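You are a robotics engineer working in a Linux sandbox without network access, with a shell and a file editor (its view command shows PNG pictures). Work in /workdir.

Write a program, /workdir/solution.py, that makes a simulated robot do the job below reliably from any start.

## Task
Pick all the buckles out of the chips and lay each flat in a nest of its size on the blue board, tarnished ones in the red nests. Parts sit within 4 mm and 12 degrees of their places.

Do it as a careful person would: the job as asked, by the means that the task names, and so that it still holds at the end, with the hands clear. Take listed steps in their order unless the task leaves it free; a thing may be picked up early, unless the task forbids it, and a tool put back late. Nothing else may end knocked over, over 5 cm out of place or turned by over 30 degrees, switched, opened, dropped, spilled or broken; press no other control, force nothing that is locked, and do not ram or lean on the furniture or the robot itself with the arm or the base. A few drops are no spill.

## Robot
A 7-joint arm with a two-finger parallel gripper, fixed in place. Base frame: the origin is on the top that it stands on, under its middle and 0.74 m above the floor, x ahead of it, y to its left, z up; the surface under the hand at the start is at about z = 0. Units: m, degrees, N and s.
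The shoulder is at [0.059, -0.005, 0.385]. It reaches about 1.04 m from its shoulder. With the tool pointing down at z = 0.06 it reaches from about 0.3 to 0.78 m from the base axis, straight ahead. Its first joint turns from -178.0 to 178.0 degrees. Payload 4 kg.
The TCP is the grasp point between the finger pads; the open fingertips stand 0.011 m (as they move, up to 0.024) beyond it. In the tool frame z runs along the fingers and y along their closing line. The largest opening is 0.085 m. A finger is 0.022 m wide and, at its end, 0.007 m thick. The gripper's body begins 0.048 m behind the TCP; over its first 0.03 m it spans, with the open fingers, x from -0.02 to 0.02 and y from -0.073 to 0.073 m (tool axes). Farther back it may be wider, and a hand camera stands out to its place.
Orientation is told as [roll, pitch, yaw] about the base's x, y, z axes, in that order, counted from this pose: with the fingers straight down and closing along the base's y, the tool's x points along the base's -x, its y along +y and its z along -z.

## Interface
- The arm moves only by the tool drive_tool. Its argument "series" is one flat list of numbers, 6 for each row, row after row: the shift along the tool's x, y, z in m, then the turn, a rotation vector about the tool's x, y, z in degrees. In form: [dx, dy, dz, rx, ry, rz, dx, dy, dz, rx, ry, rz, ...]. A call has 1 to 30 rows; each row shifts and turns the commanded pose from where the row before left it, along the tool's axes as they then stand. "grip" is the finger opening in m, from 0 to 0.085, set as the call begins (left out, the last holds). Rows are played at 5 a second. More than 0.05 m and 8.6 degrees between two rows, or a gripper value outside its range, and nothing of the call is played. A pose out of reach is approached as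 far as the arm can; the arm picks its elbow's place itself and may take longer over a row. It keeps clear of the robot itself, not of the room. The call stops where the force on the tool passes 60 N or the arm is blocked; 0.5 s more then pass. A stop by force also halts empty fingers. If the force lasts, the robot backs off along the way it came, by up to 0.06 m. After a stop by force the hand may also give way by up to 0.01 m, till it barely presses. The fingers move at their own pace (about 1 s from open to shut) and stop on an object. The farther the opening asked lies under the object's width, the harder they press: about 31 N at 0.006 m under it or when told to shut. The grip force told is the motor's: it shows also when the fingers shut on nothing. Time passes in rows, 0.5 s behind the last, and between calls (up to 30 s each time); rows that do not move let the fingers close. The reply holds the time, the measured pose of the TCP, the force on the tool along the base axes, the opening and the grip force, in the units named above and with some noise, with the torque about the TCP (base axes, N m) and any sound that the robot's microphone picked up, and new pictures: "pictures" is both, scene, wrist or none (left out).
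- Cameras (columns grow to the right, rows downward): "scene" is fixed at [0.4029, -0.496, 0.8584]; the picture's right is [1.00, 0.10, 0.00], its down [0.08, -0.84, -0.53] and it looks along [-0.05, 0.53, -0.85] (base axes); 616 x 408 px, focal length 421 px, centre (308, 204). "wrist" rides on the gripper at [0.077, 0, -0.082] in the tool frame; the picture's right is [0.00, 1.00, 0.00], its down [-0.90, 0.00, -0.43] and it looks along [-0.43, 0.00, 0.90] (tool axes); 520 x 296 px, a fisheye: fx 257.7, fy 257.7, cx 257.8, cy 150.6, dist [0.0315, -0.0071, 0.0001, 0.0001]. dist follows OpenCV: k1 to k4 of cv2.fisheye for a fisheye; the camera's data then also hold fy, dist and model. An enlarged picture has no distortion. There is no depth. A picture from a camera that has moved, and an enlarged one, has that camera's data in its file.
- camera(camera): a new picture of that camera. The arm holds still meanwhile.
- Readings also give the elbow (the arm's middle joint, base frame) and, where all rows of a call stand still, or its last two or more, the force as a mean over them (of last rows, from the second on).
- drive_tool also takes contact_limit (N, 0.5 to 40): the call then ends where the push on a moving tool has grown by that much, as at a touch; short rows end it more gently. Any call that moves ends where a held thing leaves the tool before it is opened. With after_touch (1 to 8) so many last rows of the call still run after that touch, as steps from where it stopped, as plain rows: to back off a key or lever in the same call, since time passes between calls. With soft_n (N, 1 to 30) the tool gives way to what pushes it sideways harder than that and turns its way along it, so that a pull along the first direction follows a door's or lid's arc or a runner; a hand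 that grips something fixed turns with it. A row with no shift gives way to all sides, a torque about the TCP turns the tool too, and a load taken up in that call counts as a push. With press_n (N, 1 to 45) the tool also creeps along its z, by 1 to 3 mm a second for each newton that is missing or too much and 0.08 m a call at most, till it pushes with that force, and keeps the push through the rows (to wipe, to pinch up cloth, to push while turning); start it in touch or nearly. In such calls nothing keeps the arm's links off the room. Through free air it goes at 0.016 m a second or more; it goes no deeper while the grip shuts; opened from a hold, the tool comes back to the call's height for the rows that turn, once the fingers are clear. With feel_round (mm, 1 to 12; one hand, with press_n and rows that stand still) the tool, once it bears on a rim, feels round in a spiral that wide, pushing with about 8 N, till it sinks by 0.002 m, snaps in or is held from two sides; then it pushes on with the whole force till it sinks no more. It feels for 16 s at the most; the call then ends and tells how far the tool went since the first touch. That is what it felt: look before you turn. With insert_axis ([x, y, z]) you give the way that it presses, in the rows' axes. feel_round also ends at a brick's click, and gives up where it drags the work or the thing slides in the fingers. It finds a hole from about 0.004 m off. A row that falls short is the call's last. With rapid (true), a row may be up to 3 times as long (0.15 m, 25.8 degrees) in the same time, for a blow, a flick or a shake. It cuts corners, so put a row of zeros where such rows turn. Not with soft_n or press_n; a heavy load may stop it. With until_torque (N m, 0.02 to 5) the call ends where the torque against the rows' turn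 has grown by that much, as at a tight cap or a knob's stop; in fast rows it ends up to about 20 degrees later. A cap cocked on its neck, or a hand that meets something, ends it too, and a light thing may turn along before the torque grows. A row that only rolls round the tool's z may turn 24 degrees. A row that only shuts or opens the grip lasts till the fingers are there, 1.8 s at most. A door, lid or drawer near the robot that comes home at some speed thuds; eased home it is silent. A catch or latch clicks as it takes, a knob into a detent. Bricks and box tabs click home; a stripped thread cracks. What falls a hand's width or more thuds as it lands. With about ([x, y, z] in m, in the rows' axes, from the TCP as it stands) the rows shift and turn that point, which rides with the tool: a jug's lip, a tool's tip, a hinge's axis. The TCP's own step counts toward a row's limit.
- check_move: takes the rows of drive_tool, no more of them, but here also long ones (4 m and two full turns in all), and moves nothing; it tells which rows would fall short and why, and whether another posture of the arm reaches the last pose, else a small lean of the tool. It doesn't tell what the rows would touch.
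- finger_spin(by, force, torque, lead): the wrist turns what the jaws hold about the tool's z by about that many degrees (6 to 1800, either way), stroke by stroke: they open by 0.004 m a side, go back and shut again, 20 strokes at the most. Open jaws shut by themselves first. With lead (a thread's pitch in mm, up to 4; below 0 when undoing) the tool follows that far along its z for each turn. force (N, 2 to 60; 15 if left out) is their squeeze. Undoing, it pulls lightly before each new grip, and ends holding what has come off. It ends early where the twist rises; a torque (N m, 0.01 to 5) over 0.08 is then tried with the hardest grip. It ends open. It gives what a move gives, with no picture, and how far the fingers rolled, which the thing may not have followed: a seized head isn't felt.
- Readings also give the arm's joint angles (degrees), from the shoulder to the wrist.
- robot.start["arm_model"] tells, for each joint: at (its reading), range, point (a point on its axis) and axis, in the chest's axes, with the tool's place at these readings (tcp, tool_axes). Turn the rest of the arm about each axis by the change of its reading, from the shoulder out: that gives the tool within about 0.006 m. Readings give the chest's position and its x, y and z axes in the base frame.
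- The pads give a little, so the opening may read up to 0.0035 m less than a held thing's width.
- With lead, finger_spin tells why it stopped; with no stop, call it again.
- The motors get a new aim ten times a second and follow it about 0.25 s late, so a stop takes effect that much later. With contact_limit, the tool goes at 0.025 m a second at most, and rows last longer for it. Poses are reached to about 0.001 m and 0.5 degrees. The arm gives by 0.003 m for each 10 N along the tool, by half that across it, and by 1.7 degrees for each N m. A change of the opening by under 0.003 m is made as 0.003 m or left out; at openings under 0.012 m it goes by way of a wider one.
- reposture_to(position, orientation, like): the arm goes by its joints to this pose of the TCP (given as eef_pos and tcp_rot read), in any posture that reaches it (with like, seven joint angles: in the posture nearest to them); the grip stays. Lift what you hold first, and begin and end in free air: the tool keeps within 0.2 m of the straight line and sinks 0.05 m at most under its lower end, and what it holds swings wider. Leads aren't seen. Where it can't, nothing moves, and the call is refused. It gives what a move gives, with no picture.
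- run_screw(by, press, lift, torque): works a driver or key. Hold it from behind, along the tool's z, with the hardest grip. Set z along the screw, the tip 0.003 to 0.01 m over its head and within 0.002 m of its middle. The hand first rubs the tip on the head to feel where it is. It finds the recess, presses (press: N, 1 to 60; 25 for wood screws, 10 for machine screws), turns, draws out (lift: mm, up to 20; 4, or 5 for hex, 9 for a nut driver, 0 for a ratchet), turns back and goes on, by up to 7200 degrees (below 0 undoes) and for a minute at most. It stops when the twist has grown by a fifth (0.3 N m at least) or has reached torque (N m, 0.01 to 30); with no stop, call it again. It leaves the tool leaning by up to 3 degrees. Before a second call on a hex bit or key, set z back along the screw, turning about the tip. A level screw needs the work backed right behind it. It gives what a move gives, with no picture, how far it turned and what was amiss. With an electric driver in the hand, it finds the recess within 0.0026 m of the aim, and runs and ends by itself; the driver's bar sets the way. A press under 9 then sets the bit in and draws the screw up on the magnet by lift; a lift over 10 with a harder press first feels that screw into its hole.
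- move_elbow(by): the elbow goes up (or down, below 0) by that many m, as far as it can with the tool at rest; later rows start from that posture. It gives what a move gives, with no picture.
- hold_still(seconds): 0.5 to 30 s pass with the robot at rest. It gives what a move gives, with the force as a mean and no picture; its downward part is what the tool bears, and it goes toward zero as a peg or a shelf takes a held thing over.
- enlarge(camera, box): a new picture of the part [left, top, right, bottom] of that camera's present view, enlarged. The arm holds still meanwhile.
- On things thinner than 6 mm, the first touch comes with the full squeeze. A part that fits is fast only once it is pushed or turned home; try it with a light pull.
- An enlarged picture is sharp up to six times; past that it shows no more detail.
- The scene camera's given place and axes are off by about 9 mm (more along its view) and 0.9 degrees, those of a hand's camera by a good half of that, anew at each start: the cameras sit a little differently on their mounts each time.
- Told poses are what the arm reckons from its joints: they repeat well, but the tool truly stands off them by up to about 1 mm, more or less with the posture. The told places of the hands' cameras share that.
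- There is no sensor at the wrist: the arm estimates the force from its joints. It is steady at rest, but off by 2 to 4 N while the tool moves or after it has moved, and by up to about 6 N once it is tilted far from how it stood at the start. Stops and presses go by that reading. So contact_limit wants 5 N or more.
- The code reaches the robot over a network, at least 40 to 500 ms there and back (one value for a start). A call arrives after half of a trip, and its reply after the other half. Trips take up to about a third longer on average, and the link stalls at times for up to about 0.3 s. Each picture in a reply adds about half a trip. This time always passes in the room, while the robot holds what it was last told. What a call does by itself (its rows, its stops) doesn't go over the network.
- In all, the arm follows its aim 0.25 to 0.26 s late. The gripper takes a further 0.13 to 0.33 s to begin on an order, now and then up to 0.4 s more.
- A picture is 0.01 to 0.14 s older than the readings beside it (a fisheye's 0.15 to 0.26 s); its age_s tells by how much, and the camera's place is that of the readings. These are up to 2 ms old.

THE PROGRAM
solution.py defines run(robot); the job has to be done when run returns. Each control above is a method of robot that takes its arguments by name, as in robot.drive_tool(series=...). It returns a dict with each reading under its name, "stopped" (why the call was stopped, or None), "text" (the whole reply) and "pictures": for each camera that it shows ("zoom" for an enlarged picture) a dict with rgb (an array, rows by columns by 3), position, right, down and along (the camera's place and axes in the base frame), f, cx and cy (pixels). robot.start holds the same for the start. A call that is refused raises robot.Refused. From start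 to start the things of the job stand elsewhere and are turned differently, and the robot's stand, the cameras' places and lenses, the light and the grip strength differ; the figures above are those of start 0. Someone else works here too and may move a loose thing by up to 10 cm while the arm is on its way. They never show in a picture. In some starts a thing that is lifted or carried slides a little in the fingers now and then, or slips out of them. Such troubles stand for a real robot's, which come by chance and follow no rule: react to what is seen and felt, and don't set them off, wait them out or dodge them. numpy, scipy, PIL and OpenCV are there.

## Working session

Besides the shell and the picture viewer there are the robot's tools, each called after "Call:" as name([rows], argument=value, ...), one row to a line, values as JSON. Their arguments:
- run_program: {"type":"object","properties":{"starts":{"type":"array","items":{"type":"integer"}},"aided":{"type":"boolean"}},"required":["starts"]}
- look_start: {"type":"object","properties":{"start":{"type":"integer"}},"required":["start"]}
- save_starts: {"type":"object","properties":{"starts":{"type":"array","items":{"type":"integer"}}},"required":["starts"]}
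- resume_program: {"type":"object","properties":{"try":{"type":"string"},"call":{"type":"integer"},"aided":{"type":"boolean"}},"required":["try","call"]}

Start 0 reads:
t: 0.0
eef_pos: [0.5292, 0.1229, 0.2644]
tcp_rot: [0.0, 0.0, 0.0]
force: [0.0, 0.0, 0.0]
torque: [0.0, 0.0, 0.0]
width: 0.0851
grip_force: 0.1
joint angles: [-12.3, 39.5, -44.9, 89.9, 30.2, 63.3, 140.1]
elbow: [0.3171, -0.0631, 0.7122]
chest position: [-0.0001, -0.0, 0.3848]
chest axes: [[1.0, 0.0, 0.0], [0.0, 1.0, 0.0], [0.0, 0.0, 1.0]]
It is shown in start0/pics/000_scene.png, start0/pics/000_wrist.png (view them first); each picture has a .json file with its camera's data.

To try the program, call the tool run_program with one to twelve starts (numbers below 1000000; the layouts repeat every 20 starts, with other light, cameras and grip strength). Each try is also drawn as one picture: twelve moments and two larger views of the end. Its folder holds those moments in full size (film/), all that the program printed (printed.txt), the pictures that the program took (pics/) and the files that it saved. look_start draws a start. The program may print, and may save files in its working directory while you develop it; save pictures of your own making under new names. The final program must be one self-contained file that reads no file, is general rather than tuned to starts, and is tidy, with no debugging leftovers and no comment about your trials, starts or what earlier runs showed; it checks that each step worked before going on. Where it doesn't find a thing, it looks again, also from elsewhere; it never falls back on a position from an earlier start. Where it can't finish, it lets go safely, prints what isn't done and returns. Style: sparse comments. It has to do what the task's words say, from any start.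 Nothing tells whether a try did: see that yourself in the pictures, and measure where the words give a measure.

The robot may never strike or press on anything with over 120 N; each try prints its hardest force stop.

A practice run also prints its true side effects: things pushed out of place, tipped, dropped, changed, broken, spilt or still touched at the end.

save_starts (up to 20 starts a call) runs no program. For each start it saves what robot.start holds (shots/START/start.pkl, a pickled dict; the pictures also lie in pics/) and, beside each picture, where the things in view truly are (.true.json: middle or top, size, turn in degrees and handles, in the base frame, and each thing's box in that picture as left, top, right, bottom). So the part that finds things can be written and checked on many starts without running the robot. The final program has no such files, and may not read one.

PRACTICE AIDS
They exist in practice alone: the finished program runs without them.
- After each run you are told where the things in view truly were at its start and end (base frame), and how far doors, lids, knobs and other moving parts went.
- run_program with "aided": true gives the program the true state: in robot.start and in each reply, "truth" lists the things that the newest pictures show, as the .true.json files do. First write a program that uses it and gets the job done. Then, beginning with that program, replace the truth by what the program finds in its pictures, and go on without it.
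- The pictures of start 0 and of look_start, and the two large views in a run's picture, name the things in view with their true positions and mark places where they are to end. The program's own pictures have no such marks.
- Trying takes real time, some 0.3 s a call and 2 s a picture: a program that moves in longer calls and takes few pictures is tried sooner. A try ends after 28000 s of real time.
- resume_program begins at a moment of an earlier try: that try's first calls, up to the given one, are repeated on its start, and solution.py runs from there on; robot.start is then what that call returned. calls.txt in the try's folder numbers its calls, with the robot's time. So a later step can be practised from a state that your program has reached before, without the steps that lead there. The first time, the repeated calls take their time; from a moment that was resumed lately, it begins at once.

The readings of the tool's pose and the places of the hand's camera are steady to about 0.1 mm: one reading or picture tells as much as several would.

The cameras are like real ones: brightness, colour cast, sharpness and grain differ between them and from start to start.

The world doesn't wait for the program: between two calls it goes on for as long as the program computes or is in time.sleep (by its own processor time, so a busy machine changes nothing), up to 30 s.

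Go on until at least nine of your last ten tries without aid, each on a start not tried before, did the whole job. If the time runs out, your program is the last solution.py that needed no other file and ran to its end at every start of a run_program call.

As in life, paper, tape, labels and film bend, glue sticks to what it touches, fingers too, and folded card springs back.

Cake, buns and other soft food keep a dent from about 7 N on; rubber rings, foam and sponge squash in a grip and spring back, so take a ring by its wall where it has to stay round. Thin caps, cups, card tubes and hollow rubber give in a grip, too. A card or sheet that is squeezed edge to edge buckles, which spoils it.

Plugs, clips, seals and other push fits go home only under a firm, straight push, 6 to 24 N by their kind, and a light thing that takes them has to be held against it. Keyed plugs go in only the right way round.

```bash
cd /workdir; ls -laR . | head -50; cat start0/pics/*.json; nproc; free -g; python3 -V; python3 -c "import cv2, scipy, numpy; print(cv2.__version__, scipy.__version__, numpy.__version__)"; pip list 2>/dev/null
```

```text
.:
total 16
drwxr-xr-x  4 agent agent 4096 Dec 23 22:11 .
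drwxr-xr-x 22 root  root  4096 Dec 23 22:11 ..
drwxr-xr-x  2 agent agent 4096 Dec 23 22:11 pics
drwxr-xr-x  3 agent agent 4096 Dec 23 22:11 start0

./pics:
total 8
drwxr-xr-x 2 agent agent 4096 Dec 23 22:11 .
drwxr-xr-x 4 agent agent 4096 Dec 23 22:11 ..

./start0:
total 12
drwxr-xr-x 3 agent agent 4096 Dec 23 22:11 .
drwxr-xr-x 4 agent agent 4096 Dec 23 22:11 ..
drwxr-xr-x 2 agent agent 4096 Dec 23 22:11 pics

./start0/pics:
total 720
drwxr-xr-x 2 agent agent   4096 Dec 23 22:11 .
drwxr-xr-x 3 agent agent   4096 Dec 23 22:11 ..
-rw-r--r-- 1 agent agent    196 Jan  1  1970 000_scene.json
-rw-r--r-- 1 agent agent 442212 Jan  1  1970 000_scene.png
-rw-r--r-- 1 agent agent    267 Jan  1  1970 000_wrist.json
-rw-r--r-- 1 agent agent 277437 Jan  1  1970 000_wrist.png
{"position": [0.4029, -0.496, 0.8584], "right": [0.9952, 0.0982, 0.0], "down": [0.0834, -0.8449, -0.5284], "along": [-0.0519, 0.5259, -0.849], "f": 421.1, "cx": 308.0, "cy": 204.0, "age_s": 0.118}{"position": [0.4526, 0.123, 0.3459], "right": [0.0015, 1.0, -0.0004], "down": [0.9028, -0.0012, 0.43], "along": [0.43, -0.001, -0.9028], "f": 257.7, "cx": 257.8, "cy": 150.6, "fy": 257.7, "dist": [0.0315, -0.0071, 0.0001, 0.0001], "model": "fisheye", "age_s": 0.162}2
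               total        used        free      shared  buff/cache   available
Mem:               3           0           3           0           0           3
Swap:              0           0           0
Python 3.13.15
4.12.0 1.16.1 2.3.5
```

View /workdir/start0/pics/000_scene.png

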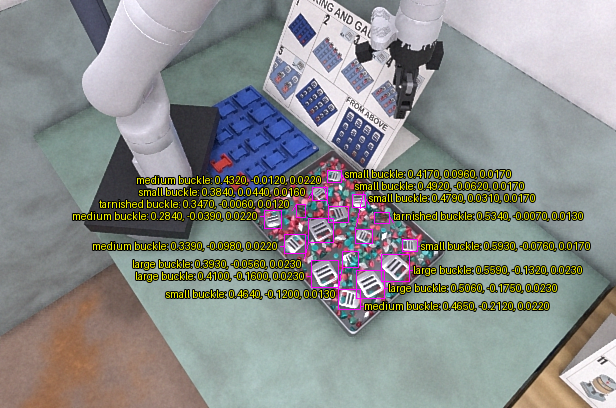

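View /workdir/start0/pics/000_wrist.png

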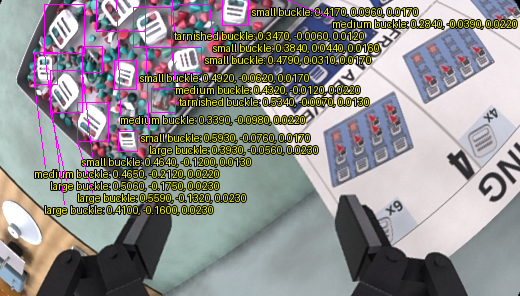

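Call:
save_starts(starts=[0,1,2,3,4,5,6,7,8,9,10,11,12,13,14,15,16,17,18,19])

```text
shots/0: start.pkl, pics/000_scene.true.json, pics/000_wrist.true.json
shots/1: start.pkl, pics/000_scene.true.json, pics/000_wrist.true.json
shots/2: start.pkl, pics/000_scene.true.json, pics/000_wrist.true.json
shots/3: start.pkl, pics/000_scene.true.json, pics/000_wrist.true.json
shots/4: start.pkl, pics/000_scene.true.json, pics/000_wrist.true.json
shots/5: start.pkl, pics/000_scene.true.json, pics/000_wrist.true.json
shots/6: start.pkl, pics/000_scene.true.json, pics/000_wrist.true.json
shots/7: start.pkl, pics/000_scene.true.json, pics/000_wrist.true.json
shots/8: start.pkl, pics/000_scene.true.json, pics/000_wrist.true.json
shots/9: start.pkl, pics/000_scene.true.json, pics/000_wrist.true.json
shots/10: start.pkl, pics/000_scene.true.json, pics/000_wrist.true.json
shots/11: start.pkl, pics/000_scene.true.json, pics/000_wrist.true.json
shots/12: start.pkl, pics/000_scene.true.json, pics/000_wrist.true.json
shots/13: start.pkl, pics/000_scene.true.json, pics/000_wrist.true.json
shots/14: start.pkl, pics/000_scene.true.json, pics/000_wrist.true.json
shots/15: start.pkl, pics/000_scene.true.json, pics/000_wrist.true.json
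shots/16: start.pkl, pics/000_scene.true.json, pics/000_wrist.true.json
shots/17: start.pkl, pics/000_scene.true.json, pics/000_wrist.true.json
shots/18: start.pkl, pics/000_scene.true.json, pics/000_wrist.true.json
shots/19: start.pkl, pics/000_scene.true.json, pics/000_wrist.true.json
```

```bash
cd /workdir; ls -R shots/0; cat shots/0/pics/000_scene.true.json; echo; python3 -c "
import pickle
d=pickle.load(open('shots/0/start.pkl','rb'))
for k,v in d.items():
    if k=='pictures':
        for c,p in v.items():
            print(c,{a:(b.shape if hasattr(b,'shape') and b.ndim>1 else b) for a,b in p.items()})
    else: print(k,v)
"
```

```text
shots/0:
pics
start.pkl

shots/0/pics:
000_scene.json
000_scene.png
000_scene.true.json
000_wrist.json
000_wrist.png
000_wrist.true.json
{"time_s": 0.0, "things": [{"name": "small buckle", "centre": [0.479, 0.031, 0.017], "size": [0.028, 0.033, 0.004], "yaw": -170.0, "tilt": 2, "foot_top_z": [0.014, 0.019], "box": [352, 194, 365, 207]}, {"name": "small buckle", "centre": [0.417, 0.096, 0.017], "size": [0.028, 0.033, 0.004], "yaw": -101.0, "tilt": 0, "foot_top_z": [0.015, 0.019], "box": [327, 170, 341, 182]}, {"name": "tarnished buckle", "centre": [0.534, -0.007, 0.013], "size": [0.028, 0.033, 0.004], "yaw": -21.0, "tilt": 27, "foot_top_z": [0.002, 0.025], "box": [374, 212, 389, 223]}, {"name": "tarnished buckle", "centre": [0.347, -0.006, 0.012], "size": [0.028, 0.033, 0.004], "yaw": -168.0, "tilt": 30, "foot_top_z": [0.003, 0.021], "box": [296, 204, 305, 217]}, {"name": "small buckle", "centre": [0.593, -0.076, 0.017], "size": [0.028, 0.033, 0.004], "yaw": -91.0, "tilt": 0, "foot_top_z": [0.015, 0.019], "box": [402, 239, 417, 251]}, {"name": "small buckle", "centre": [0.464, -0.12, 0.013], "size": [0.028, 0.033, 0.004], "yaw": 125.0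, "tilt": 33, "foot_top_z": [0.003, 0.022], "box": [342, 251, 358, 267]}, {"name": "small buckle", "centre": [0.492, -0.062, 0.017], "size": [0.028, 0.033, 0.004], "yaw": 69.0, "tilt": 1, "foot_top_z": [0.015, 0.019], "box": [355, 229, 372, 243]}, {"name": "small buckle", "centre": [0.384, 0.044, 0.016], "size": [0.028, 0.033, 0.004], "yaw": 47.0, "tilt": 1, "foot_top_z": [0.014, 0.019], "box": [312, 187, 327, 200]}, {"name": "medium buckle", "centre": [0.339, -0.098, 0.022], "size": [0.035, 0.041, 0.005], "yaw": 137.0, "tilt": 0, "foot_top_z": [0.02, 0.025], "box": [284, 234, 305, 253]}, {"name": "medium buckle", "centre": [0.465, -0.212, 0.022], "size": [0.035, 0.041, 0.005], "yaw": -99.0, "tilt": 0, "foot_top_z": [0.02, 0.025], "box": [338, 289, 360, 309]}, {"name": "medium buckle", "centre": [0.432, -0.012, 0.022], "size": [0.035, 0.041, 0.005], "yaw": -68.0, "tilt": 0, "foot_top_z": [0.02, 0.025], "box": [328, 206, 348, 222]}, {"name": "medium buckle", "centre": [0.284, -0.039, 0.022], "size": [0.035, 0.041, 0.005], "yaw": -159.0, "tilt": 0, "foot_top_z": [0.02, 0.025], "box": [264, 210, 281, 228]}, {"name": "large buckle", "centre": [0.506, -0.175, 0.023], "size": [0.045, 0.053, 0.006], "yaw": 33.0, "tilt": 2, "foot_top_z": [0.019, 0.027], "box": [356, 270, 384, 298]}, {"name": "large buckle", "centre": [0.393, -0.056, 0.023], "size": [0.045, 0.053, 0.006], "yaw": 34.0, "tilt": 0, "foot_top_z": [0.02, 0.026], "box": [308, 218, 333, 242]}, {"name": "large buckle", "centre": [0.559, -0.132, 0.023], "size": [0.045, 0.053, 0.006], "yaw": 49.0, "tilt": 0, "foot_top_z": [0.02, 0.026], "box": [381, 254, 409, 281]}, {"name": "large buckle", "centre": [0.41, -0.16, 0.023], "size": [0.045, 0.053, 0.006], "yaw": 32.0, "tilt": 0, "foot_top_z": [0.02, 0.026], "box": [311, 260,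 338, 287]}]}
stopped None
text t: 0.0
eef_pos: [0.5292, 0.1229, 0.2644]
tcp_rot: [0.0, 0.0, 0.0]
force: [0.0, 0.0, 0.0]
torque: [0.0, 0.0, 0.0]
width: 0.0851
grip_force: 0.1
joint angles: [-12.3, 39.5, -44.9, 89.9, 30.2, 63.3, 140.1]
elbow: [0.3171, -0.0631, 0.7122]
chest position: [-0.0001, -0.0, 0.3848]
chest axes: [[1.0, 0.0, 0.0], [0.0, 1.0, 0.0], [0.0, 0.0, 1.0]]
t 0.0
eef_pos [0.5292, 0.1229, 0.2644]
tcp_rot [0.0, 0.0, 0.0]
force [0.0, 0.0, 0.0]
torque [0.0, 0.0, 0.0]
width 0.0851
grip_force 0.1
joint angles [-12.3, 39.5, -44.9, 89.9, 30.2, 63.3, 140.1]
elbow [0.3171, -0.0631, 0.7122]
chest position [-0.0001, -0.0, 0.3848]
chest axes [[1.0, 0.0, 0.0], [0.0, 1.0, 0.0], [0.0, 0.0, 1.0]]
scene {'position': array([ 0.4029, -0.496 ,  0.8584]), 'right': array([0.9952, 0.0982, 0.    ]), 'down': array([ 0.0834, -0.8449, -0.5284]), 'along': array([-0.0519,  0.5259, -0.849 ]), 'f': 421.1, 'cx': 308.0, 'cy': 204.0, 'age_s': 0.118, 'rgb': (408, 616, 3)}
wrist {'position': array([0.4526, 0.123 , 0.3459]), 'right': array([ 1.5e-03,  1.0e+00, -4.0e-04]), 'down': array([ 0.9028, -0.0012,  0.43  ]), 'along': array([ 0.43  , -0.001 , -0.9028]), 'f': 257.7, 'cx': 257.8, 'cy': 150.6, 'fy': 257.7, 'dist': array([ 0.0315, -0.0071,  0.0001,  0.0001]), 'model': 'fisheye', 'age_s': 0.162, 'rgb': (296, 520, 3)}
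arm_model {'at': [-12.25, 39.51, -44.92, 89.87, 30.18, 63.34, 140.06], 'range': [[-175.0, 175.0], [-126.0, 126.0], [-175.0, 175.0], [2.0, 145.0], [-175.0, 175.0], [-117.0, 117.0], [-175.0, 175.0]], 'point': [[0.06, 0.0, -0.1283], [0.0589, -0.0053, 0.0], [0.1883, -0.0399, 0.1624], [0.3166, -0.0631, 0.3275], [0.457, 0.0616, 0.2369], [0.5295, 0.1225, 0.1893], [0.5293, 0.1227, 0.0219]], 'axis': [[0.0, 0.0, 1.0], [0.2122, 0.9772, 0.0], [-0.6217, 0.135, -0.7716], [-0.3822, 0.8075, 0.4492], [-0.6851, -0.5739, 0.4487], [-0.6421, 0.7666, 0.0], [0.0, 0.0, 1.0]], 'slides': [False, False, False, False, False, False, False], 'tcp': [0.5293, 0.1227, -0.1202], 'tool_axes': [[-1.0, -0.0001, 0.0], [-0.0001, 1.0, 0.0], [0.0, 0.0, -1.0]]}
```

```bash
cd /workdir; mkdir -p v; python3 -c "
import pickle,cv2,numpy as np
for g in range(5):
    ims=[]
    for s in range(4*g,4*g+4):
        d=pickle.load(open(f'shots/{s}/start.pkl','rb'))
        im=d['pictures']['scene']['rgb'][:,:,::-1].copy()
        im=cv2.resize(im,None,fx=1.5,fy=1.5,interpolation=cv2.INTER_CUBIC)
        cv2.putText(im,str(s),(10,30),0,1,(0,255,255),2)
        ims.append(im)
    cv2.imwrite(f'v/ov{g}.png',np.vstack([np.hstack(ims[:2]),np.hstack(ims[2:])]))
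for s in range(20):
    d=pickle.load(open(f'shots/{s}/start.pkl','rb'))
    print(s,d['eef_pos'],d['tcp_rot'],d['joint angles'],d['chest position'],d['pictures']['scene']['position'],d['pictures']['scene']['f'],d['pictures']['wrist']['f'],d['pictures']['scene']['rgb'].shape)
"
python3 -c "
import json,collections
for s in range(20):
    t=json.load(open(f'/workdir/shots/{s}/pics/000_scene.true.json'))['things']
    print(s,len(t),dict(collections.Counter((x['name'],tuple(x.get('size',[]))) for x in t)), [x['tilt'] for x in t if x.get('tilt',0)>5])
"
```

```text
0 [0.5292, 0.1229, 0.2644] [0.0, 0.0, 0.0] [-12.3, 39.5, -44.9, 89.9, 30.2, 63.3, 140.1] [-0.0001, -0.0, 0.3848] [ 0.4029 -0.496   0.8584] 421.1 257.7 (408, 616, 3)
1 [0.4769, -0.28, 0.3229] [0.0, 0.0, 0.0] [-19.9, 30.8, 22.9, 82.5, -12.3, 69.2, -135.8] [0.0001, 0.0001, 0.3849] [0.0474 0.0482 0.9925] 560.5 257.7 (408, 616, 3)
2 [0.5257, -0.1391, 0.2762] [0.0, -0.1, 0.1] [9.5, 35.1, 42.4, 91.1, -25.7, 63.8, -140.7] [-0.0, 0.0002, 0.3848] [ 0.0198 -0.3309  1.2802] 560.5 257.7 (408, 616, 3)
3 [0.2349, 0.4553, 0.3376] [0.1, 0.0, 0.1] [64.5, 27.7, -6.8, 83.2, 3.4, 69.2, 108.4] [0.0, -0.0001, 0.3847] [ 0.4752 -0.0092  0.9824] 378.4 257.7 (408, 616, 3)
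4 [0.5412, -0.0497, 0.3407] [0.0, 0.0, 0.0] [23.2, 31.8, 47.9, 85.1, -24.0, 73.8, -152.9] [0.0001, -0.0002, 0.3847] [ 0.2296 -0.1658  1.0073] 534.2 257.7 (408, 616, 3)
5 [0.5665, -0.1046, 0.2835] [0.0, 0.0, 0.0] [14.1, 39.3, 45.5, 83.6, -28.9, 69.3, -144.8] [0.0, 0.0, 0.3848] [ 0.1761 -0.1215  1.0085] 454.3 257.7 (408, 616, 3)
6 [0.5431, -0.0274, 0.2521] [0.0, -0.1, 0.0] [-39.1, 51.0, -67.3, 90.9, 49.0, 72.0, 143.1] [0.0, -0.0001, 0.3849] [ 0.3491 -0.2555  1.3098] 560.5 257.7 (408, 616, 3)
7 [0.3133, 0.3365, 0.3508] [0.0, 0.0, -0.1] [49.1, 18.5, -5.0, 94.7, 1.7, 66.9, 125.4] [-0.0001, 0.0002, 0.3849] [ 0.3189 -0.2628  0.9745] 406.5 257.7 (408, 616, 3)
8 [0.4957, -0.2245, 0.3382] [0.0, -0.1, 0.1] [-7.2, 29.5, 32.4, 83.7, -16.3, 71.5, -138.4] [0.0001, -0.0001, 0.3848] [ 0.5294 -0.7111  0.6161] 507.7 257.7 (408, 616, 3)
9 [0.4751, -0.2644, 0.3191] [0.0, 0.0, 0.0] [-17.8, 29.7, 23.5, 85.1, -12.3, 67.7, -136.7] [-0.0001, -0.0001, 0.3849] [ 0.4546 -0.7728  0.4683] 549.6 257.7 (408, 616, 3)
10 [0.5423, 0.0401, 0.3446] [0.0, -0.1, 0.0] [-25.9, 36.4, -53.5, 82.2, 29.5, 76.0, 150.8] [0.0001, -0.0001, 0.3847] [ 0.682  -0.9508  0.8526] 560.5 257.7 (408, 616, 3)
11 [0.5616, 0.1191, 0.2476] [0.1, -0.1, 0.0] [-15.4, 47.8, -53.5, 84.6, 40.0, 67.9, 135.7] [0.0001, -0.0001, 0.3847] [ 0.4638 -0.6459  0.7124] 473.4 257.7 (408, 616, 3)
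12 [0.4617, 0.1508, 0.2699] [0.0, 0.0, 0.1] [-6.0, 30.4, -38.9, 100.7, 22.3, 56.8, 138.6] [-0.0001, 0.0, 0.3848] [ 0.3772 -0.2974  0.9738] 395.6 257.7 (408, 616, 3)
13 [0.5168, -0.1676, 0.344] [0.0, 0.0, 0.1] [5.1, 30.4, 41.2, 83.9, -20.3, 73.4, -142.0] [0.0001, -0.0002, 0.3849] [0.0111 0.106  1.0024] 560.5 257.7 (408, 616, 3)
14 [0.52, 0.1581, 0.3323] [0.0, 0.0, 0.0] [-8.8, 35.4, -47.3, 83.1, 26.4, 73.1, 139.1] [0.0001, -0.0001, 0.3849] [ 0.3967 -0.4764  0.8047] 421.6 257.7 (408, 616, 3)
15 [0.5163, 0.0359, 0.3175] [0.0, -0.2, 0.0] [-34.0, 41.6, -67.8, 90.4, 39.6, 75.1, 140.7] [0.0001, -0.0001, 0.3847] [-0.1963 -0.5459  0.7455] 466.4 257.7 (408, 616, 3)
16 [0.5274, -0.1304, 0.3176] [0.0, 0.0, 0.0] [13.9, 33.7, 48.8, 87.3, -26.2, 71.0, -141.4] [0.0, -0.0001, 0.3849] [0.5024 0.028  1.0131] 395.2 257.7 (408, 616, 3)
17 [0.521, 0.1783, 0.271] [0.0, 0.0, 0.1] [-2.3, 38.1, -39.0, 87.6, 25.7, 63.5, 137.7] [0.0001, 0.0001, 0.3849] [ 0.0995 -0.3003  1.3398] 560.5 257.7 (408, 616, 3)
18 [0.5125, 0.0955, 0.2904] [-0.1, 0.0, 0.0] [-21.6, 38.8, -55.8, 92.0, 34.1, 67.7, 138.2] [0.0001, 0.0001, 0.3849] [ 0.3635 -0.2731  0.9911] 488.3 257.7 (408, 616, 3)
19 [0.4085, 0.1359, 0.2771] [0.1, -0.1, 0.0] [-10.4, 23.6, -42.0, 110.1, 19.5, 53.4, 138.9] [0.0001, 0.0001, 0.3848] [ 0.3258 -0.248   1.0056] 426.7 257.7 (408, 616, 3)
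0 16 {('small buckle', (0.028, 0.033, 0.004)): 6, ('tarnished buckle', (0.028, 0.033, 0.004)): 2, ('medium buckle', (0.035, 0.041, 0.005)): 4, ('large buckle', (0.045, 0.053, 0.006)): 4} [27, 30, 33]
1 16 {('small buckle', (0.028, 0.033, 0.004)): 6, ('tarnished buckle', (0.028, 0.033, 0.004)): 2, ('medium buckle', (0.035, 0.041, 0.005)): 4, ('large buckle', (0.045, 0.053, 0.006)): 4} [30, 22]
2 16 {('small buckle', (0.028, 0.033, 0.004)): 6, ('tarnished buckle', (0.028, 0.033, 0.004)): 2, ('medium buckle', (0.035, 0.041, 0.005)): 4, ('large buckle', (0.045, 0.053, 0.006)): 4} [34, 6]
3 16 {('small buckle', (0.028, 0.033, 0.004)): 6, ('tarnished buckle', (0.028, 0.033, 0.004)): 2, ('medium buckle', (0.035, 0.041, 0.005)): 4, ('large buckle', (0.045, 0.053, 0.006)): 4} [35, 25]
4 16 {('small buckle', (0.028, 0.033, 0.004)): 6, ('tarnished buckle', (0.028, 0.033, 0.004)): 2, ('medium buckle', (0.035, 0.041, 0.005)): 4, ('large buckle', (0.045, 0.053, 0.006)): 4} [29, 28, 34, 22]
5 16 {('small buckle', (0.028, 0.033, 0.004)): 6, ('tarnished buckle', (0.028, 0.033, 0.004)): 2, ('medium buckle', (0.035, 0.041, 0.005)): 4, ('large buckle', (0.045, 0.053, 0.006)): 4} [27, 34]
6 16 {('small buckle', (0.028, 0.033, 0.004)): 6, ('tarnished buckle', (0.028, 0.033, 0.004)): 2, ('medium buckle', (0.035, 0.041, 0.005)): 4, ('large buckle', (0.045, 0.053, 0.006)): 4} [35, 36]
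7 16 {('small buckle', (0.028, 0.033, 0.004)): 6, ('tarnished buckle', (0.028, 0.033, 0.004)): 2, ('medium buckle', (0.035, 0.041, 0.005)): 4, ('large buckle', (0.045, 0.053, 0.006)): 4} [31, 23]
8 16 {('small buckle', (0.028, 0.033, 0.004)): 6, ('tarnished buckle', (0.028, 0.033, 0.004)): 2, ('medium buckle', (0.035, 0.041, 0.005)): 4, ('large buckle', (0.045, 0.053, 0.006)): 4} [33, 30, 21]
9 16 {('small buckle', (0.028, 0.033, 0.004)): 6, ('tarnished buckle', (0.028, 0.033, 0.004)): 2, ('medium buckle', (0.035, 0.041, 0.005)): 4, ('large buckle', (0.045, 0.053, 0.006)): 4} [32]
10 16 {('small buckle', (0.028, 0.033, 0.004)): 6, ('tarnished buckle', (0.028, 0.033, 0.004)): 2, ('medium buckle', (0.035, 0.041, 0.005)): 4, ('large buckle', (0.045, 0.053, 0.006)): 4} [24, 29, 34]
11 16 {('small buckle', (0.028, 0.033, 0.004)): 6, ('tarnished buckle', (0.028, 0.033, 0.004)): 2, ('medium buckle', (0.035, 0.041, 0.005)): 4, ('large buckle', (0.045, 0.053, 0.006)): 4} [34]
12 16 {('small buckle', (0.028, 0.033, 0.004)): 6, ('tarnished buckle', (0.028, 0.033, 0.004)): 2, ('medium buckle', (0.035, 0.041, 0.005)): 4, ('large buckle', (0.045, 0.053, 0.006)): 4} [24, 24, 26]
13 16 {('small buckle', (0.028, 0.033, 0.004)): 6, ('tarnished buckle', (0.028, 0.033, 0.004)): 2, ('medium buckle', (0.035, 0.041, 0.005)): 4, ('large buckle', (0.045, 0.053, 0.006)): 4} [32, 18, 30]
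14 16 {('small buckle', (0.028, 0.033, 0.004)): 6, ('tarnished buckle', (0.028, 0.033, 0.004)): 2, ('medium buckle', (0.035, 0.041, 0.005)): 4, ('large buckle', (0.045, 0.053, 0.006)): 4} [26, 32, 28]
15 16 {('small buckle', (0.028, 0.033, 0.004)): 6, ('tarnished buckle', (0.028, 0.033, 0.004)): 2, ('medium buckle', (0.035, 0.041, 0.005)): 4, ('large buckle', (0.045, 0.053, 0.006)): 4} [31, 6]
16 16 {('small buckle', (0.028, 0.033, 0.004)): 6, ('tarnished buckle', (0.028, 0.033, 0.004)): 2, ('medium buckle', (0.035, 0.041, 0.005)): 4, ('large buckle', (0.045, 0.053, 0.006)): 4} [28, 32]
17 16 {('small buckle', (0.028, 0.033, 0.004)): 6, ('tarnished buckle', (0.028, 0.033, 0.004)): 2, ('medium buckle', (0.035, 0.041, 0.005)): 4, ('large buckle', (0.045, 0.053, 0.006)): 4} [31, 30, 29]
18 16 {('small buckle', (0.028, 0.033, 0.004)): 6, ('tarnished buckle', (0.028, 0.033, 0.004)): 2, ('medium buckle', (0.035, 0.041, 0.005)): 4, ('large buckle', (0.045, 0.053, 0.006)): 4} [18, 13, 34]
19 16 {('small buckle', (0.028, 0.033, 0.004)): 6, ('tarnished buckle', (0.028, 0.033, 0.004)): 2, ('medium buckle', (0.035, 0.041, 0.005)): 4, ('large buckle', (0.045, 0.053, 0.006)): 4} [26]
```

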